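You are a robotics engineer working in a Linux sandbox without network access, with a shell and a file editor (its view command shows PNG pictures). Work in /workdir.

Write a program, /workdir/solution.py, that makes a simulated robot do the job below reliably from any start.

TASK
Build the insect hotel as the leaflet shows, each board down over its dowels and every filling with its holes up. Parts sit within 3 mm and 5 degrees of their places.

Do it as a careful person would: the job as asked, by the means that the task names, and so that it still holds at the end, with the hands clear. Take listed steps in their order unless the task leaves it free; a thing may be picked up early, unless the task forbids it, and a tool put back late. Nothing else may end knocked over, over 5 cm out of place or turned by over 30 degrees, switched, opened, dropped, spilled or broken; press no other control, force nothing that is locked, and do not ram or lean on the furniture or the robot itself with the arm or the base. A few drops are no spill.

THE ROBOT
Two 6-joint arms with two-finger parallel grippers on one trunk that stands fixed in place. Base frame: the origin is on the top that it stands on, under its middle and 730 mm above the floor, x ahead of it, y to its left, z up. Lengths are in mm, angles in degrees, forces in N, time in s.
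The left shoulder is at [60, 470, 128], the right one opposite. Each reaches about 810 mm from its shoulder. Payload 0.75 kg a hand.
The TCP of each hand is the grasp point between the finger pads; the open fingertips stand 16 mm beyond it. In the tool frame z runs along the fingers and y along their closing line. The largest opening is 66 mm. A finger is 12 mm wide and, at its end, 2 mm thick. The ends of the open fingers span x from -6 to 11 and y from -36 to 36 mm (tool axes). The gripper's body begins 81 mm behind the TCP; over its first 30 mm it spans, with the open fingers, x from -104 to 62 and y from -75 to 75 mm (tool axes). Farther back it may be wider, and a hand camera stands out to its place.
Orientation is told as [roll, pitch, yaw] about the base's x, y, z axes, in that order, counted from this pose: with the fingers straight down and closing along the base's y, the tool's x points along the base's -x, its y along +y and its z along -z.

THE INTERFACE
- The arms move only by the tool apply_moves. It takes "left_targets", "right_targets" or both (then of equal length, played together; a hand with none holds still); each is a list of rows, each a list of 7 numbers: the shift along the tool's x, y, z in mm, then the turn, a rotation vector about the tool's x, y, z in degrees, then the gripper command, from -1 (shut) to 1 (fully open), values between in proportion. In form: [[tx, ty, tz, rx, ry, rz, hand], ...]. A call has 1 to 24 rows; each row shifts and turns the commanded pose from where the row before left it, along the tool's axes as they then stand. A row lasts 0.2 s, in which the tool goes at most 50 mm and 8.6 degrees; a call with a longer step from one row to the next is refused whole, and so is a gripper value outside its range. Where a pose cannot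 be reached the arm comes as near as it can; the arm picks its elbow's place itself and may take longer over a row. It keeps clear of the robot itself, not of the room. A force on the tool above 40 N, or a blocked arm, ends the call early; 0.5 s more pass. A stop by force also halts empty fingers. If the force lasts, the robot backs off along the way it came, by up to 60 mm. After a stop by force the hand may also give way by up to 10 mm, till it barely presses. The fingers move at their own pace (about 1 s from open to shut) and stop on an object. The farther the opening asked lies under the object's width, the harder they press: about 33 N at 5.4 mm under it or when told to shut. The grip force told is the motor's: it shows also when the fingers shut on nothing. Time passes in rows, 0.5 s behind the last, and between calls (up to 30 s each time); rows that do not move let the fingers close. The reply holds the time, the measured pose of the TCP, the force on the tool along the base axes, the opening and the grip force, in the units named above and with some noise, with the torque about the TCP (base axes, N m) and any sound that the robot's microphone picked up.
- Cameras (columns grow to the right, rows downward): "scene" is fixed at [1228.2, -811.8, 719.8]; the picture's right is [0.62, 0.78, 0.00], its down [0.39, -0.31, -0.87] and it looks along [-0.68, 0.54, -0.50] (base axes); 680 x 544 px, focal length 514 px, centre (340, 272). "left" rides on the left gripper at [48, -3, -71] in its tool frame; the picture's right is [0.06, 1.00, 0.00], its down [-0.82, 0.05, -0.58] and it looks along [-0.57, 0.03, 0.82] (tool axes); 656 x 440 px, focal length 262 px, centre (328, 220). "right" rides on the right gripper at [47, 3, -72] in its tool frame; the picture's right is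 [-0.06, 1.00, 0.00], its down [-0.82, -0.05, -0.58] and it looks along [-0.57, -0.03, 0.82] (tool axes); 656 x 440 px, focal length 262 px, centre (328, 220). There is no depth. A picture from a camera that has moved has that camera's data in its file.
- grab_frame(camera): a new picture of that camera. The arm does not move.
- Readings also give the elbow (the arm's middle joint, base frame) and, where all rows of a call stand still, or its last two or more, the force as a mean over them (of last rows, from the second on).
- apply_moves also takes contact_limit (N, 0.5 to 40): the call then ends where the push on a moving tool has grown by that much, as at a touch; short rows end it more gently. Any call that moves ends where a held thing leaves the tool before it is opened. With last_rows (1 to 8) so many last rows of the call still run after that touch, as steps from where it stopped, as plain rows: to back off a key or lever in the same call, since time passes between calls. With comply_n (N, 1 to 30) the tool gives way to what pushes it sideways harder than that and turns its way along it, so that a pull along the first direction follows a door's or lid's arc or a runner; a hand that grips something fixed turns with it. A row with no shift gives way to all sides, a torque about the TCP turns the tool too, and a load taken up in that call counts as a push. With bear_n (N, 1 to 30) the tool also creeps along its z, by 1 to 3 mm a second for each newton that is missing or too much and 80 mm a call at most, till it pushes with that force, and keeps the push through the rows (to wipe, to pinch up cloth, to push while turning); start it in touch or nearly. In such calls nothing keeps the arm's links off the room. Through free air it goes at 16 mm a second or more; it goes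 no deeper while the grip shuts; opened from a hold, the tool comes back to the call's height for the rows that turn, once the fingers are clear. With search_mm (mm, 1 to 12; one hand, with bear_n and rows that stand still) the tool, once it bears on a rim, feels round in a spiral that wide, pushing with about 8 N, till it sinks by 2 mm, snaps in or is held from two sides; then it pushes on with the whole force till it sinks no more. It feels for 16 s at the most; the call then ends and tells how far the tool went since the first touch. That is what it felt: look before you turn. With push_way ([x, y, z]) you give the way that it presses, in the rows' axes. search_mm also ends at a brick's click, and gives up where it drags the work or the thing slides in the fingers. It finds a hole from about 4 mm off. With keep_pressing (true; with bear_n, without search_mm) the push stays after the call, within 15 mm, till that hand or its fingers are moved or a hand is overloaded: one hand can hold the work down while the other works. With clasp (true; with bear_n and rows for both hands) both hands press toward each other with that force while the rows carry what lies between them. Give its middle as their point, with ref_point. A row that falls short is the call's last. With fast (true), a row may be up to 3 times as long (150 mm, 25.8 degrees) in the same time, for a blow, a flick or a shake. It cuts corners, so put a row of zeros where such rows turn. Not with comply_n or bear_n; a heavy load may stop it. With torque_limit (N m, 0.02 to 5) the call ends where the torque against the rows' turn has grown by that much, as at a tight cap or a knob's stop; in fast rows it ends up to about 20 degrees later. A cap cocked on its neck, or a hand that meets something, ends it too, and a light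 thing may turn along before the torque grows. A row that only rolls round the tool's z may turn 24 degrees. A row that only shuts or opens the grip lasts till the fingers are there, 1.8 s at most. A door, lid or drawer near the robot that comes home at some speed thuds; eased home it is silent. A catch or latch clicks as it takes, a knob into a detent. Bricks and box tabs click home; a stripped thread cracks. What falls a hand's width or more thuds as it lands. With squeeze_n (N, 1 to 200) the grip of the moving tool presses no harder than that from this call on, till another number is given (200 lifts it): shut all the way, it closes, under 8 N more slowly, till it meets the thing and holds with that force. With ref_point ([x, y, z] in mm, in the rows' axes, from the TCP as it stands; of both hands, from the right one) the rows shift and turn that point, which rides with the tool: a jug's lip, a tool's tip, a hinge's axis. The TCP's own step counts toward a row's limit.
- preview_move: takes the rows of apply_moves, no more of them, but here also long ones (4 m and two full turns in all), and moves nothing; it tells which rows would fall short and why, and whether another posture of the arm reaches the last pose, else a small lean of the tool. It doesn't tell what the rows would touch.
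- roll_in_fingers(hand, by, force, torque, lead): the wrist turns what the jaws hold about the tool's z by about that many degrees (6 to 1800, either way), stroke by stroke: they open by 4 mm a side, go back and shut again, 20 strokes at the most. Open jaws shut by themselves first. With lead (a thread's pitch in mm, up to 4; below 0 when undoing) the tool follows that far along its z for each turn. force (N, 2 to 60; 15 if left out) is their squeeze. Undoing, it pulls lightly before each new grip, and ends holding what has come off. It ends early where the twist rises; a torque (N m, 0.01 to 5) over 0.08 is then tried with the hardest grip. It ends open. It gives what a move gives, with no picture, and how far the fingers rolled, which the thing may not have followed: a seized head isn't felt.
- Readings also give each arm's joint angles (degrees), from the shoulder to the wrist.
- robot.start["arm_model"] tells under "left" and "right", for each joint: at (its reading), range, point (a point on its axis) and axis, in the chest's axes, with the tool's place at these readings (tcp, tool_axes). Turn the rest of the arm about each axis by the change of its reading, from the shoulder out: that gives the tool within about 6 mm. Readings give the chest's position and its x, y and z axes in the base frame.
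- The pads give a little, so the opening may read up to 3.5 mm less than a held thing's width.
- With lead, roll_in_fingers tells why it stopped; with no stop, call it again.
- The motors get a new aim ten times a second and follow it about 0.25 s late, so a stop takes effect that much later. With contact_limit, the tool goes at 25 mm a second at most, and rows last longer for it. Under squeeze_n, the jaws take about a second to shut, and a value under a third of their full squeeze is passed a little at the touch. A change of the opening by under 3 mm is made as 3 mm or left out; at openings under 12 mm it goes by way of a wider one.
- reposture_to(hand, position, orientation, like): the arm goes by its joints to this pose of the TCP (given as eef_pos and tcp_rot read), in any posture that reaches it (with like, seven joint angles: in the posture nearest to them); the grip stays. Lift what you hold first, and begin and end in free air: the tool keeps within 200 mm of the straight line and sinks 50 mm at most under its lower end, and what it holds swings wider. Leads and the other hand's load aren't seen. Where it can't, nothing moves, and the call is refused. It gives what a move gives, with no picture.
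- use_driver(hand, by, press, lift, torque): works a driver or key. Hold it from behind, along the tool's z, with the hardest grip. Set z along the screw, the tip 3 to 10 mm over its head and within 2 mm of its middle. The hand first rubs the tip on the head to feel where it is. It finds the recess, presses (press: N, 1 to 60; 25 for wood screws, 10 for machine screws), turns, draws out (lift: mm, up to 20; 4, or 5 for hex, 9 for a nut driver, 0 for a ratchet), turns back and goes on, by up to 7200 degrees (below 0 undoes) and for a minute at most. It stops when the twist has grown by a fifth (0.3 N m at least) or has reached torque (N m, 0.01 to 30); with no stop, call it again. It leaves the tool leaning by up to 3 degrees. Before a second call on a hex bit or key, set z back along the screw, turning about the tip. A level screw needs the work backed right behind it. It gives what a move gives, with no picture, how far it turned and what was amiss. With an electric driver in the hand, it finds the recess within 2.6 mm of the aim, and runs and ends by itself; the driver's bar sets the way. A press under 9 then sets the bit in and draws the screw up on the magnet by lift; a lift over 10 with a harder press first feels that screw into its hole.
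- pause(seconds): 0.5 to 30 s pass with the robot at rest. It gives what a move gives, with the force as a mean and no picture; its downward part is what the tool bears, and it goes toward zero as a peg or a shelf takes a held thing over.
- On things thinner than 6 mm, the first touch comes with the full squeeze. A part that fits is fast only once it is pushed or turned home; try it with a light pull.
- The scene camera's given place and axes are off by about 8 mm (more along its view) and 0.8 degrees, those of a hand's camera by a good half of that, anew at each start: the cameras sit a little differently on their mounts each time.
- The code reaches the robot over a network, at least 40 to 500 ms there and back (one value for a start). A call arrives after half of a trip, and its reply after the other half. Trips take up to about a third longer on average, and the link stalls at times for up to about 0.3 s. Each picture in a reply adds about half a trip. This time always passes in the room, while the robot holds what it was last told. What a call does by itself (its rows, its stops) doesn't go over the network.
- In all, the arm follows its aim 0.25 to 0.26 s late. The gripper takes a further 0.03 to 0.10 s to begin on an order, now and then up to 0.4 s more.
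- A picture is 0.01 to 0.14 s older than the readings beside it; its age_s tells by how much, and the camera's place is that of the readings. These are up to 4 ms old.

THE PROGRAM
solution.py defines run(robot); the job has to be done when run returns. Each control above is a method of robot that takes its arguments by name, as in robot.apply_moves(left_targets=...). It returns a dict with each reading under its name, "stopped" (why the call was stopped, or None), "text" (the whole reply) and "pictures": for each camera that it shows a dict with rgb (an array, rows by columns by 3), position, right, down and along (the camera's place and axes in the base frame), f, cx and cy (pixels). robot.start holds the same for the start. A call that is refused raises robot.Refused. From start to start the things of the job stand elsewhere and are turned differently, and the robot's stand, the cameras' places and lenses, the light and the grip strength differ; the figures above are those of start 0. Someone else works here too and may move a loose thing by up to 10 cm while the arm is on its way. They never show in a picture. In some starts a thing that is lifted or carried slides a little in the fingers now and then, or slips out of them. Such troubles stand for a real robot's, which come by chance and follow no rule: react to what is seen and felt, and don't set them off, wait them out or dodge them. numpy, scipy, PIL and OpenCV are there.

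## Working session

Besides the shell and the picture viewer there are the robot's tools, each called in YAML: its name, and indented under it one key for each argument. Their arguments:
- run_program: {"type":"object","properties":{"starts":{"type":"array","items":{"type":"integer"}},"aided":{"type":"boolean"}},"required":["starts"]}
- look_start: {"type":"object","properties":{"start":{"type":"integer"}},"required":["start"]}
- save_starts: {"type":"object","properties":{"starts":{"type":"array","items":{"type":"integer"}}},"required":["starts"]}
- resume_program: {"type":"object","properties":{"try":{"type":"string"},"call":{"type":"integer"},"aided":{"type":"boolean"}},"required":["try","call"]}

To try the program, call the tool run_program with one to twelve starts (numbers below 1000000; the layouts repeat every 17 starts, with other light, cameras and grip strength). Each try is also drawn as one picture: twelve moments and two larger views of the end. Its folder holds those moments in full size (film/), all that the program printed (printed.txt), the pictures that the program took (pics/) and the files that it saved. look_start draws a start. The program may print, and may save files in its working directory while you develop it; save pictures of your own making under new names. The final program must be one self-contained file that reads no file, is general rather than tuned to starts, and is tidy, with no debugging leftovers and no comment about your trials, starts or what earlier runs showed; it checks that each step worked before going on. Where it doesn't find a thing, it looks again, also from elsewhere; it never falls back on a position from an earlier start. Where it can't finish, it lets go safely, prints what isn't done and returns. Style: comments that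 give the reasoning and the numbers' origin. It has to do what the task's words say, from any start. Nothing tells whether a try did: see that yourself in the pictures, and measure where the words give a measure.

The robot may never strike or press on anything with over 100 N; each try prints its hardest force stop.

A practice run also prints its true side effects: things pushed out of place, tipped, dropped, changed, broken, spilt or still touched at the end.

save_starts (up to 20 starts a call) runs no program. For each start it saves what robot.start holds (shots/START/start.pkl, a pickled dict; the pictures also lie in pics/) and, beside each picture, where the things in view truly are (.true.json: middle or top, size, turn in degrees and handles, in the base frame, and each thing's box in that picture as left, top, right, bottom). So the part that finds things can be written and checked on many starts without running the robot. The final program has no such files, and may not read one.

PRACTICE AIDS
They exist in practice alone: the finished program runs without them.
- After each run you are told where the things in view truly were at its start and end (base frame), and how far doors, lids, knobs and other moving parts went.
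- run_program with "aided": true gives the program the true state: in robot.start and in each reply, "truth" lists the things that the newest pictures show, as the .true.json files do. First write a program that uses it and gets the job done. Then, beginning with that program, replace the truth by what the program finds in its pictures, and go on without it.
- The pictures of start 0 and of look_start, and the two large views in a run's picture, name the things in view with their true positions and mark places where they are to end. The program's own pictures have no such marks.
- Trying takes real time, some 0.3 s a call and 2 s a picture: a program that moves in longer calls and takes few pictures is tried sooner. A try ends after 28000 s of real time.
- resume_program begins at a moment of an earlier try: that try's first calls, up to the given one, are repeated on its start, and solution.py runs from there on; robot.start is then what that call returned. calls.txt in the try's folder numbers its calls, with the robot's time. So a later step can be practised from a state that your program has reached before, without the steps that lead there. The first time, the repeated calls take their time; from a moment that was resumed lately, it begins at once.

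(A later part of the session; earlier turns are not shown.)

```bash
cd /workdir; ls; wc -l src/*.py; cat w/e8.py; diff <(cat src_044/*.py) <(cat src/*.py)
```

```text
__pycache__
clean_044.py
pics
runs
shots
solution.py
src
src_039
src_042
src_044
src_v1
src_v2
src_v3
src_v4
src_v5
src_v6
start0
w
   105 src/10_geom.py
    60 src/20_arm.py
   296 src/30_vision.py
   169 src/35_parts.py
   393 src/40_find.py
   128 src/45_sift.py
   285 src/50_move.py
   246 src/55_plan.py
  1010 src/60_job.py
  2692 total
def run(robot):
    job,new=start(robot);job.leaflet.shape=LEAFLET;job.failures=0;arm=job.left;job.use(arm);rng=np.random.default_rng(1)
    try:
      for target in [(0,0),(3,-1.2),(0,0),(0,2.4),(0,0),(-3,-1.2),(0,0)]:
        off,part,goal=job.stray('log');before=(part.T-goal)[:2,3];n=Spy.n
        job.coax(arm,Thing(part.shape,job.hotel.T@part.T),shifted(goal,(*target,0)));n=Spy.n-n;H=job.hotel.T
        off,part,goal=job.stray('log');_print('log',before,'->',target,(part.T-goal)[:2,3],n,offset(H,job.hotel.T)[[0,1,5]])
      for k in (13,14,15,16):
        part=job.built[k];goal=min((T for o,T in GOALS if o=='reeds'),key=lambda T:norm((T-part.T)[:3,3]));c=np.sign(goal[:3,3]-(33,-33,12))
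        for target in (-2.2*c,0.5*c):
          job.stray('reeds');before=(part.T-goal)[:2,3];n=Spy.n
          job.coax(arm,Thing(part.shape,job.hotel.T@part.T),shifted(goal,target));n=Spy.n-n
          job.stray('reeds');_print('reeds',before,'->',target[:2],(part.T-goal)[:2,3],n)
    except Trouble as e: _print('T',e)
1706a1707
>         self.faults = []            # what could not be done
2229,2230c2230
<             astray = part.kind == 'log' and abs(off[0]) > 1.8 and push
<             if proud < 2 and norm(off) < 6 and not astray:
---
>             if proud < 2 and norm(off) < 6:
2233c2233
<             if push is None or norm(off) > 6 and part.kind not in CORNERED:
---
>             if push is None or norm(off) > 6 and part.kind not in CORNERED + ROUND:
2239,2240d2238
<             elif proud < 2:
<                 self.centre_log(arm, found, off)
2264,2265c2262,2263
<     def poke(self, arm, point, step, push, aside=np.zeros(3)):
<         """Comes down to a point with the shut fingers and goes on by a step, or a little aside, pushing with a force."""
---
>     def point_at(self, arm, point):
>         """Comes down to a point with the shut fingers."""
2270c2268,2270
<         arm.follow(arm.line(arm.T, shifted(T, step), 5) + arm.veer(aside), rest=4, tie=0, push=push)
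---
>         return T
> 
>     def leave(self, arm):
2274a2275,2280
>     def poke(self, arm, point, step, push):
>         """From a point, the shut fingers go on by a step, pushing with a force."""
>         T = self.point_at(arm, point)
>         arm.follow(arm.line(arm.T, shifted(T, step), 5), rest=4, tie=0, push=push)
>         self.leave(arm)
> 
2276c2282,2285
<         """Draws a filling that stands loose in its cell towards its place. Pressed at its hind edge, it does not tip."""
---
>         """Draws a filling that stands loose in its cell to its place. Pressed at its hind edge, it does not tip.
> 
>         It goes with the fingertips, so the pull on the soft arm is raised little by little till they have come far enough.
>         """
2279c2288,2313
<         self.poke(arm, top - 8 * unit(way), way + 2 * unit(way) - 2 * Z, 0.6 * unit(way) - 2 * Z)
---
>         self.point_at(arm, top - 8 * unit(way) + 2 * Z)
>         arm.sink(7)
>         end, push = shifted(arm.T, way), -3 * Z
>         for _ in range(40):
>             rest = (place(end, TIP) - place(arm.T, TIP)) * [1, 1, 0]
>             if rest @ unit(way) < 0.4:
>                 break
>             push = push + 0.1 * unit(rest)
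>             arm.follow([arm.joints_for(shifted(end, min(0.6 + 0.15 * norm(rest), norm(rest)) * unit(rest) - rest))], tie=0, push=push)
>         self.leave(arm)
> 
>     def stray(self, kind):
>         """Of the round fillings of a kind that are built in, the one that is farthest off: how far, itself and its goal."""
>         parts, found = [part for part in self.built if part.kind == kind], []
>         centre = np.mean([place(part.T, 50 * Z) for part in parts], 0)
>         views = self.look_into(self.arm, centre, 150, [], 35 + wrap(13 * self.failures, 30))
>         for part in parts:
>             goal = min((T for other, T in GOALS if other == kind), key=lambda T: norm((T - part.T)[:3, 3]))
>             rest = Thing(hotel_shape([other for other in self.built if other is not part]), np.eye(4))
>             # It is known to sit, so only its shift is sought.
>             fit = refit(Thing(BUILT_IN[kind], goal), views, [rest], (1.5, 1.5, 0.3, 0.2, 0.2, 0.2), 2.5)
>             if fit.share > 0.4 and fit.count > 20:
>                 part.T = flat(*place(fit.T, 50 * Z)[:2], 0, THICK)
>             found.append((norm((part.T - goal)[:3, 3]), part, goal))
>         self.hotel.shape = hotel_shape(self.built)
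>         return max(found, key=lambda f: f[0])
2281,2286c2315,2327
<     def centre_log(self, arm, log, off):
<         """Pushes the log out of one of the gable's two sharp corners, where alone it can be over 3 mm off."""
<         corner = self.hotel.T[:3, :3] @ unit((np.sign(off[0]), -0.41, 0))
<         point = place(log.T, 44 * Z) + 39 * corner
<         gap = -depth_in([log], place(self.pointing(arm, point), hand_points(0))).max()
<         self.poke(arm, point, 0 * Z, -0.3 * corner, -(gap + norm(off)) * corner)
---
>     def true_up(self, kind):
>         """Reeds and log have more room than the 3 mm that are allowed; tells whether they are well within these."""
>         self.use(self.worker())
>         off, part, goal = self.stray(kind)
>         # The pictures tell it to about 0.4 mm.
>         if off < min(1.9 + 0.1 * self.failures, 2.6):
>             return True
>         if self.failures > 12:
>             self.faults.append(f'the {kind} stays {off:.1f} mm off its place')
>             return True
>         self.coax(self.arm, Thing(part.shape, self.hotel.T @ part.T), goal)
>         self.failures += 1
>         return False
2622a2664,2665
>             if len(self.built) == len(GOALS) - 1:
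>                 self.persist(functools.partial(self.true_up, 'reeds'))
2624a2668,2669
>         for kind in ROUND:
>             self.persist(functools.partial(self.true_up, kind))
2627,2628c2672
<         """Frees the hands, puts the leaflet back and parks the arms; gives what could not be done."""
<         faults = []
---
>         """Frees the hands, puts the leaflet back and parks the arms."""
2633,2634c2677
<                 faults.append(f'{step.__name__.replace("_", " ")}: {error}')
<         return faults
---
>                 self.faults.append(f'{step.__name__.replace("_", " ")}: {error}')
2643c2686
<     job, faults = Job(robot), []
---
>     job = Job(robot)
2647,2649c2690,2692
<         faults.append(f'{error}; not built in: {", ".join(GOALS[n][0] for n in job.todo) or "none"}')
<     faults += job.finish()
<     print('Not done: ' + '; '.join(faults) if faults else 'The insect hotel is built.')
---
>         job.faults.append(f'{error}; not built in: {", ".join(GOALS[n][0] for n in job.todo) or "none"}')
>     job.finish()
>     print('Not done: ' + '; '.join(job.faults) if job.faults else 'The insect hotel is built.')
```

resume_program:
  try: "042_start344"
  call: 911

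```text
start 344: the program ran to its end; ended at 2328 s after 265 calls; force stops 0; side effects: none; picture: runs/045_start344/film.png
truly, at the start (base frame, mm): hotel back board middle [403.0, -2.0, 12.0], turned -29.0 degrees; hotel side board middle [179.0, -266.0, 37.0], turned 43.0 degrees; hotel side board middle [65.0, -144.0, 37.0], turned 43.0 degrees; hotel cross board middle [122.0, -205.0, 37.0], turned 43.0 degrees; hotel cross board middle [237.0, -327.0, 37.0], turned 43.0 degrees; hotel divider middle [288.0, -189.0, 37.0], turned 43.0 degrees; hotel divider middle [213.0, -109.0, 37.0], turned 43.0 degrees; hotel ceiling board middle [151.0, -235.0, 37.0], turned 43.0 degrees; long roof board middle [93.0, -174.0, 41.0], turned 43.0 degrees; short roof board middle [208.0, -297.0, 41.0], turned 43.0 degrees; drilled nest block middle [657.0, 74.0, 34.0], turned -133.0 degrees; drilled nest block middle [674.0, 321.0, 34.0], turned -83.0 degrees; clay nest brick middle [715.0, 226.0, 34.0], turned -70.0 degrees; clay nest brick middle [574.0, 317.0, 34.0], turned -96.0 degrees; reed bundle middle [704.0, 140.0, 34.0], turned -177.0 degrees; reed bundle middle [541.0, 163.0, 34.0], turned -175.0 degrees
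truly, at the end (base frame, mm): hotel back board middle [381.0, -46.0, 12.0], turned -123.0 degrees; hotel side board middle [302.0, -73.0, 40.0], turned 147.0 degrees; hotel side board middle [375.0, 38.0, 40.0], turned -33.0 degrees; hotel cross board middle [288.0, 15.0, 40.0], turned 56.0 degrees; hotel cross board middle [343.0, -21.0, 40.0], turned 57.0 degrees; hotel divider middle [316.0, -3.0, 40.0], turned 146.0 degrees; hotel divider middle [371.0, -39.0, 40.0], turned 147.0 degrees; hotel ceiling board middle [399.0, -57.0, 40.0], turned 56.0 degrees; long roof board middle [460.0, -48.0, 44.0], turned 102.0 degrees; short roof board middle [407.0, -119.0, 44.0], turned 12.0 degrees; drilled nest block middle [334.0, 26.0, 37.0], turned 147.0 degrees; drilled nest block middle [353.0, -67.0, 37.0], turned -123.0 degrees; clay nest brick middle [378.0, -4.0, 37.0], turned -123.0 degrees; clay nest brick middle [400.0, -18.0, 37.0], turned -123.0 degrees; reed bundle middle [295.0, -13.0, 37.0], turned 104.0 degrees; reed bundle middle [316.0, -28.0, 37.0], turned 153.0 degrees
log [ 3.1 -0.9] -> (0, 0) [ 2.9 -0.4] 12 [-0.  -0.2  0.1]
log [ 2.9 -0.4] -> (3, -1.2) [ 3.  -0.5] 8 [0.4 0.1 0. ]
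log [ 3.  -0.4] -> (0, 0) [ 2.8 -0.5] 9 [-0.1  0.1  0.1]
log [ 2.8 -0.5] -> (0, 2.4) [ 2.5 -0.2] 11 [0.  0.3 0.1]
log [ 2.3 -0.2] -> (0, 0) [ 2.2 -0.4] 10 [ 0.1 -0.3  0. ]
log [ 2.2 -0.3] -> (-3, -1.2) [ 1.9 -0.3] 9 [ 0.1 -0.2  0. ]
log [ 1.9 -0.4] -> (0, 0) [ 1.5 -0.7] 11 [ 0.1 -0.  -0. ]
reeds [0.7 0.3] -> [-2.2 -2.2] [0.9 0.1] 10
reeds [0.9 0.1] -> [0.5 0.5] [0.6 0.7] 11
reeds [0.7 0.5] -> [ 2.2 -2.2] [0.9 0.5] 9
reeds [0.7 0.4] -> [-0.5  0.5] [0.7 0.4] 10
reeds [0.3 1.9] -> [-2.2  2.2] [0.6 1. ] 10
reeds [1.4 1.1] -> [ 0.5 -0.5] [0.7 1.3] 7
reeds [-0.   2.8] -> [2.2 2.2] [-0.2  1.1] 10
reeds [0.7 1.4] -> [-0.5 -0.5] [0.2 1.4] 8
```

```bash
cd /workdir; ls runs/045_start344 | head -30; sed -n 1,80p runs/045_start344/log.txt | cut -c1-260
```

```text
calls.txt
film
film.png
log.txt
ov
pics
printed.txt
shots.pk
solution.py
[912 1815s] l travel 10 [395. -60. 117.] err [ 0.1 -2.6 -3.8  0.2 -0.5  0.1] dq [-32  72 -42  96 -15 -81] F [ 6.4 -9.9  0.3] op 66.0 
[914 1820s] l travel 14 [430. -46. 129.] err [ 1.6  1.6  3.  -0.   0.2 -0. ] dq [  29   33 -120  -23  107   -2] F [-5.5  5.5 -0.7] op 66.0 
[915 1820s] fit 0915_1 hotel [-0.3  0.2  0.3 -0.1  0.2 -0.4] 469 0.78
[915 1820s] fit 0915_2 hotel [ 0.6  0.1 -0.2  0.2 -0.3  0.4] 557 0.7
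[915 1820s] fit 0915_3 None [ 3.3 -1.   0.6 -0.  -0.2 -0. ] 102 0.66
[915 1820s] STRAY log 3.3 [[3.1, -0.9]]
[916 1823s] l travel 6 [418. -81. 105.] err [-1.9 -0.7 -5.5  0.4 -0.2 -0.1] dq [-31  11  78  52 -69 -30] F [  8.1 -12.9   1.6] op 0.0 
[917 1825s] l slide 3 [421. -80.  86.] err [ 1.   1.   2.6 -0.3  0.3  0.2] dq [ 24 -22  -7 -48  23  15] F [ 0.7 -2.3  3. ] op 0.0 
[918 1827s] l settle 4 [422. -80.  81.] err [ 1.3  0.2  0.9 -0.3  0.  -0.1] dq [ 20  -6   2 -38 -20  36] F [-0.9 -0.4  4.1] op 0.0 
[919 1830s] l settle 4 [421. -79.  82.] err [ 0.5  1.7  1.2  0.2  0.  -0.1] dq [ 11 -22  12   1  29  21] F [-1.4  1.6  1.3] op 0.0 
[920 1831s] l sink 7 False [ 0.8 -0.8 -0.2 -0.4 -0.2 -0.1] F [ 1.9 -2.2  6.7]
[921 1832s] l coax 1 [422. -79.  81.] err [-0.8 -0.2 -0.2  0.1 -0.   0. ] dq [-12   1  -1  19  11 -21] F [  6.6 -10.4   4. ] op 0.0 
[922 1834s] l coax 1 [421. -78.  81.] err [-1.2  0.7 -0.1  0.3 -0.  -0.1] dq [ -9 -19  30  17  10  -1] F [ 3.4 -8.5  1.4] op 0.0 
[923 1835s] l coax 1 [422. -77.  82.] err [-0.7  0.4 -0.   0.4  0.  -0.1] dq [ -7   6 -22  16  47   1] F [ 4.4 -6.5  0.7] op 0.0 
[924 1836s] l coax 1 [422. -77.  81.] err [-0.2  0.5 -0.2  0.2 -0.1 -0. ] dq [-4 -5 10 21  7 -6] F [  5.6 -10.4   4.5] op 0.0 
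[925 1837s] l coax 1 [425. -77.  81.] err [ 1.5 -0.1 -0.1  0.2 -0.1  0.1] dq [  2  38 -73  37  47 -20] F [-9.  10.3  2.4] op 0.0 
[927 1840s] l rise 4 [426. -80. 140.] err [ 0.1 -0.5  1.   0.5 -0.3 -0. ] dq [ -17   54 -128   57   98  -11] F [-8.3 11.8 -3. ] op 0.0 
[928 1843s] l travel 5 [394. -60. 120.] err [-0.9 -2.2 -1.6 -0.3  0.   0.1] dq [-18  29 -14  14 -29 -51] F [  6.2 -10.8   0.5] op 66.0 
[930 1847s] l travel 14 [428. -46. 128.] err [-0.6  1.6  1.8 -0.2  0.3 -0. ] dq [ 18 -63  92 -44 -19  21] F [-2.7  2.9  0.6] op 66.0 
[931 1847s] fit 0931_4 hotel [-0.7  0.2  0.3 -0.2  0.3 -0.4] 477 0.77
[931 1847s] fit 0931_5 hotel [ 0.7 -0.4 -0.4  0.2 -0.2  0.5] 560 0.68
[931 1847s] fit 0931_6 None [ 3.1 -0.5  0.5 -0.1 -0.2  0. ] 104 0.65
[931 1847s] STRAY log 2.9 [[2.9, -0.4]]
[932 1853s] l travel 14 [394. -60. 116.] err [-0.7 -1.8 -5.   0.4 -0.5 -0.1] dq [-34  57   4  97 -34 -63] F [-2.4  5.3 -0.4] op 66.0 
[934 1858s] l travel 14 [430. -44. 136.] err [ 1.   3.2  9.8 -0.7  0.2  0.1] dq [  47 -106   34  -69   39   17] F [ 3.1 -2.   2.9] op 66.0 
[935 1858s] fit 0935_7 hotel [-0.7  0.3  0.4 -0.1  0.2 -0.5] 468 0.79
[935 1858s] fit 0935_8 hotel [ 0.6 -0.1 -0.4  0.1 -0.2  0.4] 577 0.69
[935 1858s] fit 0935_9 None [ 3.1 -0.4  0.5 -0.  -0.1 -0. ] 104 0.63
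[935 1858s] STRAY log 3.0 [[2.9, -0.4]]
[936 1861s] l travel 6 [434. -83. 101.] err [-0.2 -3.  -9.3  0.5  0.   0. ] dq [-27 137 -95  42  -3 -32] F [ 2.5 -3.3  3.4] op 0.0 
[937 1863s] l slide 3 [434. -79.  82.] err [-0.4  0.9 -1.4  0.1  0.2 -0.1] dq [  8 -13  46 -26 -17  23] F [  9.  -13.7   0.5] op 0.0 
[938 1865s] l settle 4 [435. -79.  83.] err [ 1.   1.   3.1 -0.2  0.1  0.2] dq [ 16 -32   5 -18  12  -7] F [ 1.4 -2.2  3.1] op 0.0 
[939 1867s] l settle 4 [433. -82.  82.] err [-0.9 -2.   1.4 -0.  -0.  -0. ] dq [-19  31 -85  14  51 -22] F [ 0.8 -2.4  2.6] op 0.0 
[940 1869s] l sink 7 False [ 0.7 -1.2 -0.4 -0.6 -0.4 -0.1] F [ 4.8 -6.6 12.1]
[941 1870s] l coax 1 [433. -83.  81.] err [-0.2  0.   0.1  0.3 -0.3  0.1] dq [-17  -1  -1  63   6 -41] F [ 7.2 -9.4  4.1] op 0.0 
[943 1873s] l rise 4 [431. -81. 123.] err [-1.5  0.9 -8.1  0.8  0.4 -0. ] dq [-10  31  65  14  -5  -7] F [-7.   8.9 -3.4] op 0.0 
[944 1876s] l travel 5 [396. -59. 128.] err [ 0.2 -0.8  7.  -0.7 -0.7 -0.2] dq [ -8 -67  20  39 -45 -10] F [  6.8 -10.2   0.4] op 66.0 
[946 1879s] l travel 10 [430. -46. 129.] err [ 0.7  1.3  2.1 -0.2  0.5  0.1] dq [ 30   5 -42 -55  55  -3] F [-10.2  10.8  -3.8] op 66.0 
[947 1879s] fit 0947_0 hotel [-0.6  0.2  0.2 -0.1  0.1 -0.4] 466 0.8
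[947 1879s] fit 0947_1 hotel [ 1.  -0.1  0.   0.2 -0.1  0.4] 551 0.69
[947 1879s] fit 0947_2 None [ 3.1 -0.5  0.5 -0.  -0.1 -0. ] 102 0.65
[947 1879s] STRAY log 3.0 [[3.0, -0.5]]
[948 1885s] l travel 14 [393. -60. 119.] err [-2.  -2.1 -2.8  0.2 -0.6 -0.1] dq [-49  27  20 110 -37 -81] F [-1.   0.4  2.2] op 66.0 
[950 1890s] l travel 14 [432. -46. 134.] err [ 3.5  2.4  6.9 -0.5  0.5  0. ] dq [  65   53 -217  -79  165    0] F [-5.3  5.3 -0.1] op 66.0 
[951 1890s] fit 0951_3 hotel [-0.7  0.1  0.5 -0.2  0.2 -0.4] 475 0.77
[951 1890s] fit 0951_4 hotel [ 0.6 -0.1 -0.6  0.2 -0.3  0.4] 554 0.69
[951 1890s] fit 0951_5 None [ 3.  -0.4  0.4 -0.  -0.1 -0. ] 103 0.6
[951 1890s] STRAY log 3.0 [[3.0, -0.4]]
[952 1893s] l travel 6 [420. -83. 101.] err [-1.9 -1.5 -9.8  0.6 -0.1  0. ] dq [-39  60  62  69 -81 -52] F [  9.8 -14.4   0.6] op 0.0 
[953 1895s] l slide 3 [423. -82.  87.] err [ 1.2  0.2  3.7 -0.3 -0.  -0. ] dq [ 16 -16 -35 -24  27  25] F [  8.5 -11.6   1.4] op 0.0 
[954 1897s] l settle 4 [422. -81.  81.] err [ 0.5  0.5  0.9 -0.4 -0.2  0.1] dq [  8 -44  80  -8 -80  -4] F [ 0.4 -2.4  7.2] op 0.0 
[956 1900s] l sink 7 False [ 0.8 -1.1 -0.1 -0.4 -0.2  0. ] F [ 2.4 -4.3 11.8]
[957 1901s] l coax 1 [423. -81.  81.] err [-1.1  0.5 -0.   0.   0.1 -0. ] dq [ -2 -23  40 -11  -8   4] F [  7.6 -11.7   4.6] op 0.0 
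[958 1902s] l coax 1 [423. -79.  81.] err [-0.2  1.7 -0.1  0.5  0.  -0.2] dq [  5 -10   7   8  46  33] F [ 6.  -9.4  1.9] op 0.0 
[960 1906s] l rise 4 [421. -76. 121.] err [ -1.7   2.  -10.4   1.3   0.6   0.3] dq [-15  56  50  45  37 -44] F [-6.   8.1 -2. ] op 0.0 
[961 1909s] l travel 9 [395. -62. 131.] err [-0.  -4.   9.3 -1.  -0.8 -0. ] dq [-28 -30 -77  49 -15 -42] F [ 0.7 -2.   3.3] op 66.0 
[963 1913s] l travel 10 [428. -46. 127.] err [-0.4  2.   0.5  0.1  0.7 -0.2] dq [ 28   1 -12 -58  71  18] F [-11.   10.7  -3.9] op 66.0 
[964 1913s] fit 0964_6 hotel [-0.8 -0.   0.5 -0.2  0.2 -0.4] 454 0.78
[964 1913s] fit 0964_7 hotel [ 0.8  0.1 -0.6  0.2 -0.2  0.4] 561 0.68
[964 1913s] fit 0964_8 None [ 2.8 -0.5  0.4  0.  -0.  -0. ] 105 0.61
[964 1913s] STRAY log 2.8 [[2.8, -0.5]]
[965 1919s] l travel 14 [396. -60. 121.] err [ 0.3 -2.2 -0.9  0.1 -0.6 -0. ] dq [-24  41 -41  75  -8 -42] F [ 0.  -0.6  2. ] op 66.0 
[967 1923s] l travel 14 [430. -44. 131.] err [ 0.8  3.9  4.3 -0.2  0.6 -0.1] dq [ 51 -60  39 -73  56  35] F [-4.4  5.8 -0.3] op 66.0 
[968 1923s] fit 0968_9 hotel [-0.6  0.1  0.6 -0.2  0.2 -0.4] 476 0.76
[968 1923s] fit 0968_0 hotel [ 0.4 -0.3 -0.5  0.2 -0.2  0.4] 570 0.69
[968 1923s] fit 0968_1 None [ 2.9 -0.5  0.5  0.  -0.1 -0. ] 102 0.62
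[968 1923s] STRAY log 2.9 [[2.8, -0.5]]
[969 1927s] l travel 6 [419. -79. 102.] err [ 0.  -2.4 -8.6  0.7 -0.4  0.1] dq [-37 109 -48 101 -28 -61] F [  9.4 -13.2   0.7] op 0.0 
[970 1929s] l slide 3 [420. -76.  85.] err [ 1.   0.6  1.2 -0.3  0.3  0. ] dq [ 23  -7  -8 -55   9  29] F [  8.  -12.5   0.5] op 0.0 
[971 1931s] l settle 4 [418. -77.  82.] err [-0.8 -0.   1.  -0.1  0.1  0.1] dq [ -4 -18  15  -9  -1 -10] F [-6.4  8.2  1.5] op 0.0 
[973 1934s] l sink 7 False [ 1.2 -1.7 -0.1 -0.5 -0.3  0. ] F [ 0.3 -1.6  8.3]
[974 1935s] l coax 1 [419. -77.  81.] err [-1.9  1.  -0.1  0.6  0.4 -0.1] dq [-10   3 -29   2  96   3] F [-7.   7.9  3.2] op 0.0 
[975 1936s] l coax 1 [419. -77.  81.] err [-0.9  0.9 -0.1  0.2  0.5  0.1] dq [  6   1 -16 -32  63   3] F [  7.2 -12.3   2.9] op 0.0 
[976 1937s] l coax 1 [422. -74.  82.] err [ 1.6  3.   0.1  0.5 -0.2  0.1] dq [ 16 -18  21  45  31  -5] F [ 2.9 -6.1  1.1] op 0.0 
[977 1938s] l coax 1 [422. -74.  81.] err [ 0.   0.9  0.1  0.3 -0.  -0.1] dq [ 1 -3 -3 13 29 10] F [-2.9  3.4  7.2] op 0.0 
[979 1942s] l rise 4 [422. -72. 131.] err [-0.8  1.6 -0.1  0.5  0.2  0.2] dq [ -5  -8  -1  26  60 -24] F [-1.5  0.5 -3.5] op 0.0 
[980 1944s] l travel 5 [394. -61. 122.] err [-0.7 -3.5  0.7 -0.7 -0.6 -0.4] dq [ -23    0   18   39 -105  -31] F [  6.1 -10.7   1.5] op 66.0 
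[982 1949s] l travel 14 [429. -44. 130.] err [ 0.7  3.7  3.7 -0.1  0.5 -0. ] dq [ 45 -60  46 -57  48  27] F [-8.7  9.7 -1.8] op 66.0 
[983 1949s] fit 0983_2 hotel [-0.6  0.2  0.5 -0.2  0.2 -0.3] 466 0.75
[983 1949s] fit 0983_3 hotel [ 0.6  0.1 -0.5  0.2 -0.2  0.4] 570 0.69
```

```bash
cd /workdir; cat src/20_arm.py src/50_move.py
```

```text
# ---------------------------------------------------------------------------------------------
# The arms' geometry
# ---------------------------------------------------------------------------------------------

SHOULDER = {'left': np.array([60.0, 470, 128]), 'right': np.array([60.0, -470, 128])}
# Link lengths, as in robot.start["arm_model"]; the upper arm is cranked by 60 mm.
UPPER, FORE, HAND = np.hypot(300, 60), 300.0, 199.8
CRANK = np.degrees(np.arctan2(60, 300))
# Joint ranges, less a margin. Elbow and wrist also keep away from being stretched straight,
# and with the elbow folded by 148 degrees or more the hand may meet the arm's own foot.
LOWEST = np.array([-150, -85, 27, -150, 14, -165])
HIGHEST = np.array([150, 66, 145, 150, 120, 165])
DOWN = np.diag([-1.0, 1, -1])
MOUNT = {'left': pose((47.4, -2.7, -71.1), rot('ZXZ', (-93.45, 35.06, 180))),
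         'right': pose((47.7, 2.8, -72.2), rot('ZXZ', (-86.55, 35.06, 180)))}
WIDE = 66.0
TIP = np.array([3.4, 0, 16.7])      # the middle between the fingertips, in the tool's frame


def limb(side, q):
    """Elbow, wrist and tool pose at these joint angles."""
    R = rot('ZY', (q[0], q[1] + CRANK))
    elbow = SHOULDER[side] + UPPER * R[:, 2]
    R = rot('ZY', (q[0], q[1] + q[2]))
    wrist = elbow + FORE * R[:, 2]
    R = R @ rot('ZYZ', q[3:])
    return elbow, wrist, pose(wrist + HAND * R[:, 2], R)


def outreach(q):
    """How far the wrist is from the waist's axis; near that axis the waist would have to spin round."""
    return UPPER * np.sin(np.radians(q[..., 1] + CRANK)) + FORE * np.sin(np.radians(q[..., 1] + q[..., 2]))


def joints(side, T):
    """Joint angles for one or many tool poses, elbow up; a pose out of reach gives the stretched arm."""
    x, y, z = np.moveaxis(T[..., :3, 3] - HAND * T[..., :3, 2] - SHOULDER[side], -1, 0)
    d = np.clip(np.sqrt(x * x + y * y + z * z), 50, UPPER + FORE - 0.1)
    waist, drop = np.arctan2(y, x), np.arctan2(np.hypot(x, y), z)
    upper = drop - np.arccos((UPPER**2 + d * d - FORE**2) / (2 * UPPER * d))
    fore = drop + np.arccos((FORE**2 + d * d - UPPER**2) / (2 * FORE * d))
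    # The rows of the tool's rotation, taken into the forearm's frame.
    a, b, c = np.moveaxis(T[..., :3, :3], (-2, -1), (0, 1))
    a, b = np.cos(waist) * a + np.sin(waist) * b, np.cos(waist) * b - np.sin(waist) * a
    a, c = np.cos(fore) * a - np.sin(fore) * c, np.sin(fore) * a + np.cos(fore) * c
    q = [waist, upper, fore - upper, np.arctan2(b[2], a[2]), np.arctan2(np.hypot(a[2], b[2]), c[2]), np.arctan2(c[1], -c[0])]
    return np.degrees(np.stack(q, -1)) + CRANK * np.array([0, -1, 1, 0, 0, 0])


def tool(tip, heading, tilt=0.0, roll=0.0):
    """The tool pose with its fingertips at tip, closing across the heading and leaning to it by tilt."""
    R = rot('ZXY', (heading, roll, 180 - tilt))
    return pose(tip - R @ TIP, R)


def camera_pose(picture):
    axes = np.array([picture['right'], picture['down'], picture['along']], float).T
    return pose(picture['position'], Rotation.from_matrix(axes).as_matrix())


# ---------------------------------------------------------------------------------------------
# Moving an arm
# ---------------------------------------------------------------------------------------------

# Friction lets each joint trail its command by about this many degrees, whichever way it turns.
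PLAY = np.array([0.22, 1.25, 0.55, 0.35, 0.45, 0.3])
# How stiff the joints are, in N mm a degree.
STIFFNESS = np.array([750, 3200, 3000, 200, 600, 200])
# The gripper's body as the task describes it, with a housing that stands out further back; and the robot's post.
OUTLINE = rectangle(166, 150) - [21, 0]
BODY = np.array([(*p, z) for a, b in zip(OUTLINE, np.roll(OUTLINE, 1, 0)) for p, _ in strokes(a, b, 9) for z in (-81, -111)]
                + grid(np.linspace(-104, 62, 9), np.linspace(-75, 75, 9), -81)
                + grid((-111,), range(-24, 25, 8), -122) + grid((-116,), range(-24, 25, 8), -133))
CORNERS = np.array(grid((-104, 62), (-75, 75), -81) + grid((-1.4, 8.3), (0,), 16.7))
POST = Thing(Shape([prism(circle(52, 8), 0, 110, 'finger'), prism(circle(25, 8), 0, 900, 'finger', step=300)]), np.eye(4))


def finger_cloud():
    """Points all over a finger: its blade tapers from the carriage to the tip."""
    tip, root = np.array(FINGER_HULLS[0])[[0, 1, 3, 2]], np.array(FINGER_HULLS[0])[[4, 5, 7, 6]]
    rings = [tip + k * (root - tip) for k in (0, 0.08, 0.17, 0.28, 0.4, 0.55, 0.7, 0.85, 1)]
    carriage = [(x, y, z) for x in (-24, 0, 23) for y in (5, 20, 34) for z in (-50, -68)] + [(23, 28, -40)]
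    return np.concatenate(rings + [(r + np.roll(r, 1, 0)) / 2 for r in rings] + [carriage])


FINGER = finger_cloud()


def hand_points(gap):
    return np.concatenate([BODY, *both_fingers(FINGER, gap)])


class Arm:
    """One arm, moved in true coordinates: its readings are corrected by what its camera saw."""

    def __init__(self, robot, side):
        self.robot, self.side = robot, side
        self.offsets = np.zeros(6)          # true joint angles minus read ones
        self.mount = MOUNT[side].copy()     # true place of the camera on the tool
        self.fingers = None                 # the fit of the fingers that this place rests on
        self.balance = np.zeros(3)          # this camera's colour cast
        self.way = np.zeros(6)              # the way in which each joint turned last
        self.gap = WIDE                     # commanded opening
        self.held = None                    # the thing in the fingers, posed in the tool's frame
        self.read(robot.start)
        self.aim = self.q.copy()            # commanded joint angles
        self.told_mount = inv(self.T) @ camera_pose(robot.start['pictures'][side])

    def read(self, reply):
        # The pose is told ten times as finely as the joint angles, so they are derived from it.
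        R = rot('ZYX', reply[self.side + '_tcp_rot'][::-1]) @ DOWN
        self.q = joints(self.side, pose(reply[self.side + '_eef_pos'], R))
        self.opening = reply[self.side + '_opening']
        self.force = np.array(reply[self.side + '_ft_force'])

    # --- What the arm can do ---

    def pose_at(self, q):
        return limb(self.side, q + self.offsets)[2]

    def joints_for(self, T):
        return joints(self.side, T) - self.offsets

    @property
    def T(self):
        return self.pose_at(self.q)

    def heading(self, point):
        return bearing(np.asarray(point)[:2] - SHOULDER[self.side][:2])

    def strain(self, T, slack=0):
        """How awkward one or many tool poses are; infinite beyond a joint's range, under the bench or over the arm's foot."""
        q = self.joints_for(T)
        low = (T[..., 2, :3] @ CORNERS.T).min(-1) + T[..., 2, 3]
        out = np.minimum(outreach(q), norm(T[..., :2, 3] - SHOULDER[self.side][:2], axis=-1) - 20)
        fine = ((LOWEST - slack < q) & (q < HIGHEST + slack)).all(-1) & (low > 1 - 2 * slack) & (out > 110 - 4 * slack)
        stretched = np.maximum(LOWEST + 14 - q, 0)[..., [2, 4]].sum(-1)
        return np.where(fine, stretched + 0.04 * abs(q[..., [3, 5]]).sum(-1), np.inf)

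    def reaches(self, T, slack=0):
        return np.isfinite(self.strain(T, slack))

    def clearances(self, q, things, gap=None, load=False):
        """How far hand, links and, if asked, the held thing are from the bench and from each of the things."""
        elbow, wrist, T = limb(self.side, q + self.offsets)
        points = hand_points(self.gap or self.opening if gap is None else gap)
        if load and self.held:
            points = np.r_[points, place(self.held.T, self.held.shape.edges[::3, 0])]
        points = place(T, points)
        # The links as balls. The upper arm runs straight up to its crank, 60 mm behind the elbow.
        crank = SHOULDER[self.side] + 300 * rot('ZY', (q + self.offsets)[:2])[:, 2]
        balls = np.concatenate([np.linspace(SHOULDER[self.side], crank, 12)[3:], np.linspace(elbow, wrist, 8),
                                np.linspace(wrist, T[:3, 3], 5)[1:2]])
        radii = np.array([28] * 7 + [45, 50, 58, 45] + [35] * 5 + [42, 42])
        depths = [max(depth_in([thing], points).max(), (depth_in([thing], balls, 90) + radii).max()) for thing in things]
        return np.r_[points[:, 2].min(), np.negative(depths)]

    def clearance(self, q, things, gap=None, load=False):
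        return self.clearances(q, things, gap, load).min()

    # --- Moves ---

    def send(self, aims, **options):
        """Commands these joint angles one after the other."""
        rows, here = [], limb(self.side, self.aim)[2]
        for aim in aims:
            size = twist_to(here, limb(self.side, aim)[2])
            # A row may go 50 mm and 8.6 degrees.
            parts = int(max(norm(size[:3]) / 44, norm(size[3:]) / 7.5, abs(aim - self.aim).max() / 9)) + 1
            for q in np.linspace(self.aim, aim, parts + 1)[1:]:
                there = limb(self.side, q)[2]
                rows.append([*map(float, offset(here, there)), float(2 * self.gap / WIDE - 1)])
                here = there
            self.aim = np.array(aim)
        for first in range(0, len(rows), 24):
            try:
                reply = self.robot.apply_moves(**{self.side + '_targets': rows[first:first + 24]}, **options)
                self.read(reply)
                stopped = reply['stopped'] or ('out of reach' if 'out of reach' in reply['text'] else None)
            except self.robot.Refused as refusal:
                stopped = f'refused: {refusal}'
            if stopped:
                self.way, self.aim = np.zeros(6), self.q.copy()
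                raise Trouble(f'the {self.side} arm stopped: {stopped}')

    def follow(self, path, rest=1, tie=1.0, push=None):
        """Leads the joints along a path, commanding each ahead by its play and by what a push needs.

        Rows are relative, so in free air this share of the miss at the end is taken to be the command's.
        """
        aims, last = [], self.q
        for q in path:
            self.way = np.where(abs(q - last) > 0.02, np.sign(q - last), self.way)
            if not aims and tie and abs(last + PLAY * self.way - self.aim).max() > 0.1:
                aims.append(last + PLAY * self.way)
            aims.append(q + PLAY * self.way + (0 if push is None else self.bend(q, push)))
            last = q
        self.send(aims + aims[-1:] * rest)
        self.aim = self.aim + tie * (self.q + PLAY * self.way - self.aim)

    def levers(self, q):
        """How far each joint moves the fingertips, in mm a degree."""
        return np.array([place(self.pose_at(q + 0.1 * e), TIP) - place(self.pose_at(q), TIP) for e in np.eye(6)]) / 0.1

    def bend(self, q, force):
        """How far the joints give way when the tool pushes with this force."""
        return np.degrees(self.levers(q)) @ force / STIFFNESS

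    def veer(self, shift):
        """A joint step for a small shift sideways. It spares shoulder and elbow, whose play would lift the hand."""
        return np.linalg.pinv(self.levers(self.q)[:, :2].T * [1, 0, 0, 1, 1, 0]) @ shift[:2]

    def line(self, A, B, step):
        twist = twist_to(A, B)
        n = int(max(norm(twist[:3]) / step, norm(twist[3:]) / (step / 5))) + 1
        return [self.joints_for(twisted(A, twist * (i + 1) / n)) for i in range(n)]

    def swing(self, a, b):
        twist = twist_to(self.pose_at(a), self.pose_at(b))
        n = int(max(norm(twist[:3]) / 36, norm(twist[3:]) / 6.3, abs(b - a).max() / 8)) + 1
        return list(np.linspace(a, b, n + 1)[1:])

    def slide(self, T, step=12.0, **options):
        """Goes straight to a pose."""
        if not self.reaches(T, 8):
            raise Trouble(f'the {self.side} arm does not reach')
        self.follow(self.line(self.T, T, step), **options)

    def ascent(self, T, height, way=Z):
        """Joint angles for lifting the tool; where the reach ends, the whole arm turns up about its shoulder."""
        path = [self.joints_for(T)]
        for step in np.outer(np.linspace(0, height, int(height / 15) + 2)[1:], way):
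            if self.reaches(shifted(T, step), 4):
                path.append(self.joints_for(shifted(T, step)))
            else:
                short = T[2, 3] + step[2] - self.pose_at(path[-1])[2, 3]
                path.append(path[-1] - np.eye(6)[1] * np.degrees(short / norm((T[:3, 3] - SHOULDER[self.side])[:2])))
        return path[1:]

    def above(self, T, height, way=Z):
        return self.pose_at(self.ascent(T, height, way)[-1])

    def rise(self, height, way=Z):
        self.follow(self.ascent(self.T, height, way))

    def raised(self, q, angle):
        """The whole arm turned up about its shoulder, but with the wrist kept away from the waist's axis."""
        up = q - angle * np.eye(6)[1]
        out = max(min(outreach(q), 150) - outreach(up), 0) * rot('Z', q[0] + self.offsets[0]) @ X
        return np.clip(np.r_[self.joints_for(shifted(self.pose_at(up), out))[:3], q[3:]], LOWEST - 8, HIGHEST + 8)

    def travel(self, T, things, rest=2):
        """Swings to a pose, with the arm raised on the way by as much as it takes to stay clear; else by a detour."""
        a, b, random = self.q, self.joints_for(T), np.random.default_rng(0)
        start, end = (self.clearances(q, things, load=True) for q in (a, b))
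        margins = np.minimum(start, end) - 1
        ways = [[]] + [[self.raised(a, lift), self.raised(b, lift)] for lift in (4, 8, 14, 22, 32, 45, 60)]
        detours = a + random.random((60, 6)) * (b - a) + random.normal((0, -10, -10, 0, 0, 0), 15, (60, 6))
        least, best = [np.inf] * 3, None
        for stops in ways + [[q] for q in np.clip(detours, LOWEST, HIGHEST) if outreach(q) > 130]:
            if least[1 if len(stops) == 1 else 2] == 0:
                break
            path = [q for u, v in itertools.pairwise([a, *stops, b]) for q in self.swing(u, v)]
            rooms = np.min([self.clearances(q, things, load=True) for q in path], 0)
            # What the path lacks of a bare, a fair and an ample berth; no thing needs more than it has at the ends.
            lacks = [max((np.minimum(margins, berth) - rooms).max(), 0) for berth in (3, 10, 25)]
            if lacks < least:
                least, best = lacks, path
        if least[0] > 3 or end.min() < -6:
            raise Trouble(f'no clear way for the {self.side} arm')
        self.follow(best, rest)

    def settle(self, T, within, tries):
        """Comes to rest exactly at a pose, with every joint's play taken up for going on downward.

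        As on a machine tool, each try backs off and comes in alike, so the last miss can be taken off.
        A small miss is as much chance as bias, and only half of it is.
        """
        goal = self.joints_for(T)
        going = self.joints_for(shifted(T, -10 * Z)) - goal
        way = np.where(abs(going) > 0.05, np.sign(going), np.where(self.way == 0, 1, self.way))
        back = way * (0.15 + 0.35 * PLAY)
        for attempt in range(tries):
            if self.miss(T) < within and (self.way == way).all():
                break
            self.follow([goal - back, goal - back, goal - back / 2, goal], rest=2, tie=0.5 if attempt else 0.8)
            if self.T[2, 3] > T[2, 3] + 5 and self.force[2] > 12:
                self.relax()
                raise Trouble(f'the {self.side} hand has come down on something')

    def miss(self, T):
        """How far the held thing's foot, or else the fingertips, are from where T puts them; height counts less."""
        points = place(self.held.T, self.held.shape.foot) if self.held else TIP[None]
        return norm((place(self.T, points) - place(T, points)) * [1, 1, 0.25], axis=1).max()

    def sink(self, depth, firmness=0):
        """Goes straight down from a settled pose for as long as the tool follows; tells whether it got there."""
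        start, lead, force = self.T, self.aim - self.q, self.force[2]
        for down in np.linspace(0, depth, math.ceil(depth / 4) + 1)[1:]:
            aim = self.joints_for(shifted(start, -down * Z)) + lead
            self.send([(self.aim + aim) / 2, aim, aim])
            # In free air the height scatters by 1 mm and the force by 1.5 N; a board swings in the fingers at 8 N.
            if max(self.T[2, 3] - (start[2, 3] - down), self.force[2] - force) > 4.5 + firmness:
                return False
        return True

    def relax(self):
        """Takes the strain out of the arm, so that it does not spring when it lets go."""
        self.send([self.q])
        self.way = np.zeros(6)

    def grip(self, gap, **options):
        self.gap = gap
        self.send([self.aim], **options)

    # --- Pictures ---

    def snap(self):
        """A picture, and the joint readings that go with it."""
        picture = self.robot.grab_frame(camera=self.side)['pictures'][self.side]
        self.q = joints(self.side, camera_pose(picture) @ inv(self.told_mount))
        return picture, self.q, self.opening

    def view(self, picture, q, opening):
        T = self.pose_at(q)
        view = View(picture, T @ self.mount, self.balance)
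        for hull in FINGER_HULLS:
            for points in both_fingers(hull, opening):
                view.hide(place(T, points))
        return view

    def look(self):
        return self.view(*self.snap())

    def vantage(self, target, distance, things, swing=0, tilt=0, spin=0):
        """The pose nearest to the wish from which the target shows just above the fingertips."""
        wishes = itertools.product((0, 8, 16, 24, 32, 40), (1, 0.6, 0.2), (1, 1.25, 1.6, 2))
        for more, part, times in sorted(wishes, key=lambda w: w[0] + 30 * (1 - w[1]) + 60 * (w[2] - 1)):
            R = rot('ZYZ', (self.heading(target) + part * swing, 180 - tilt - more, spin))
            T = pose(target - R @ place(self.mount, times * distance * unit((0, -0.25, 1))), R)
            if self.reaches(T, -4) and self.clearance(self.joints_for(T), things, load=True) > 25:
                return T
        return None
```

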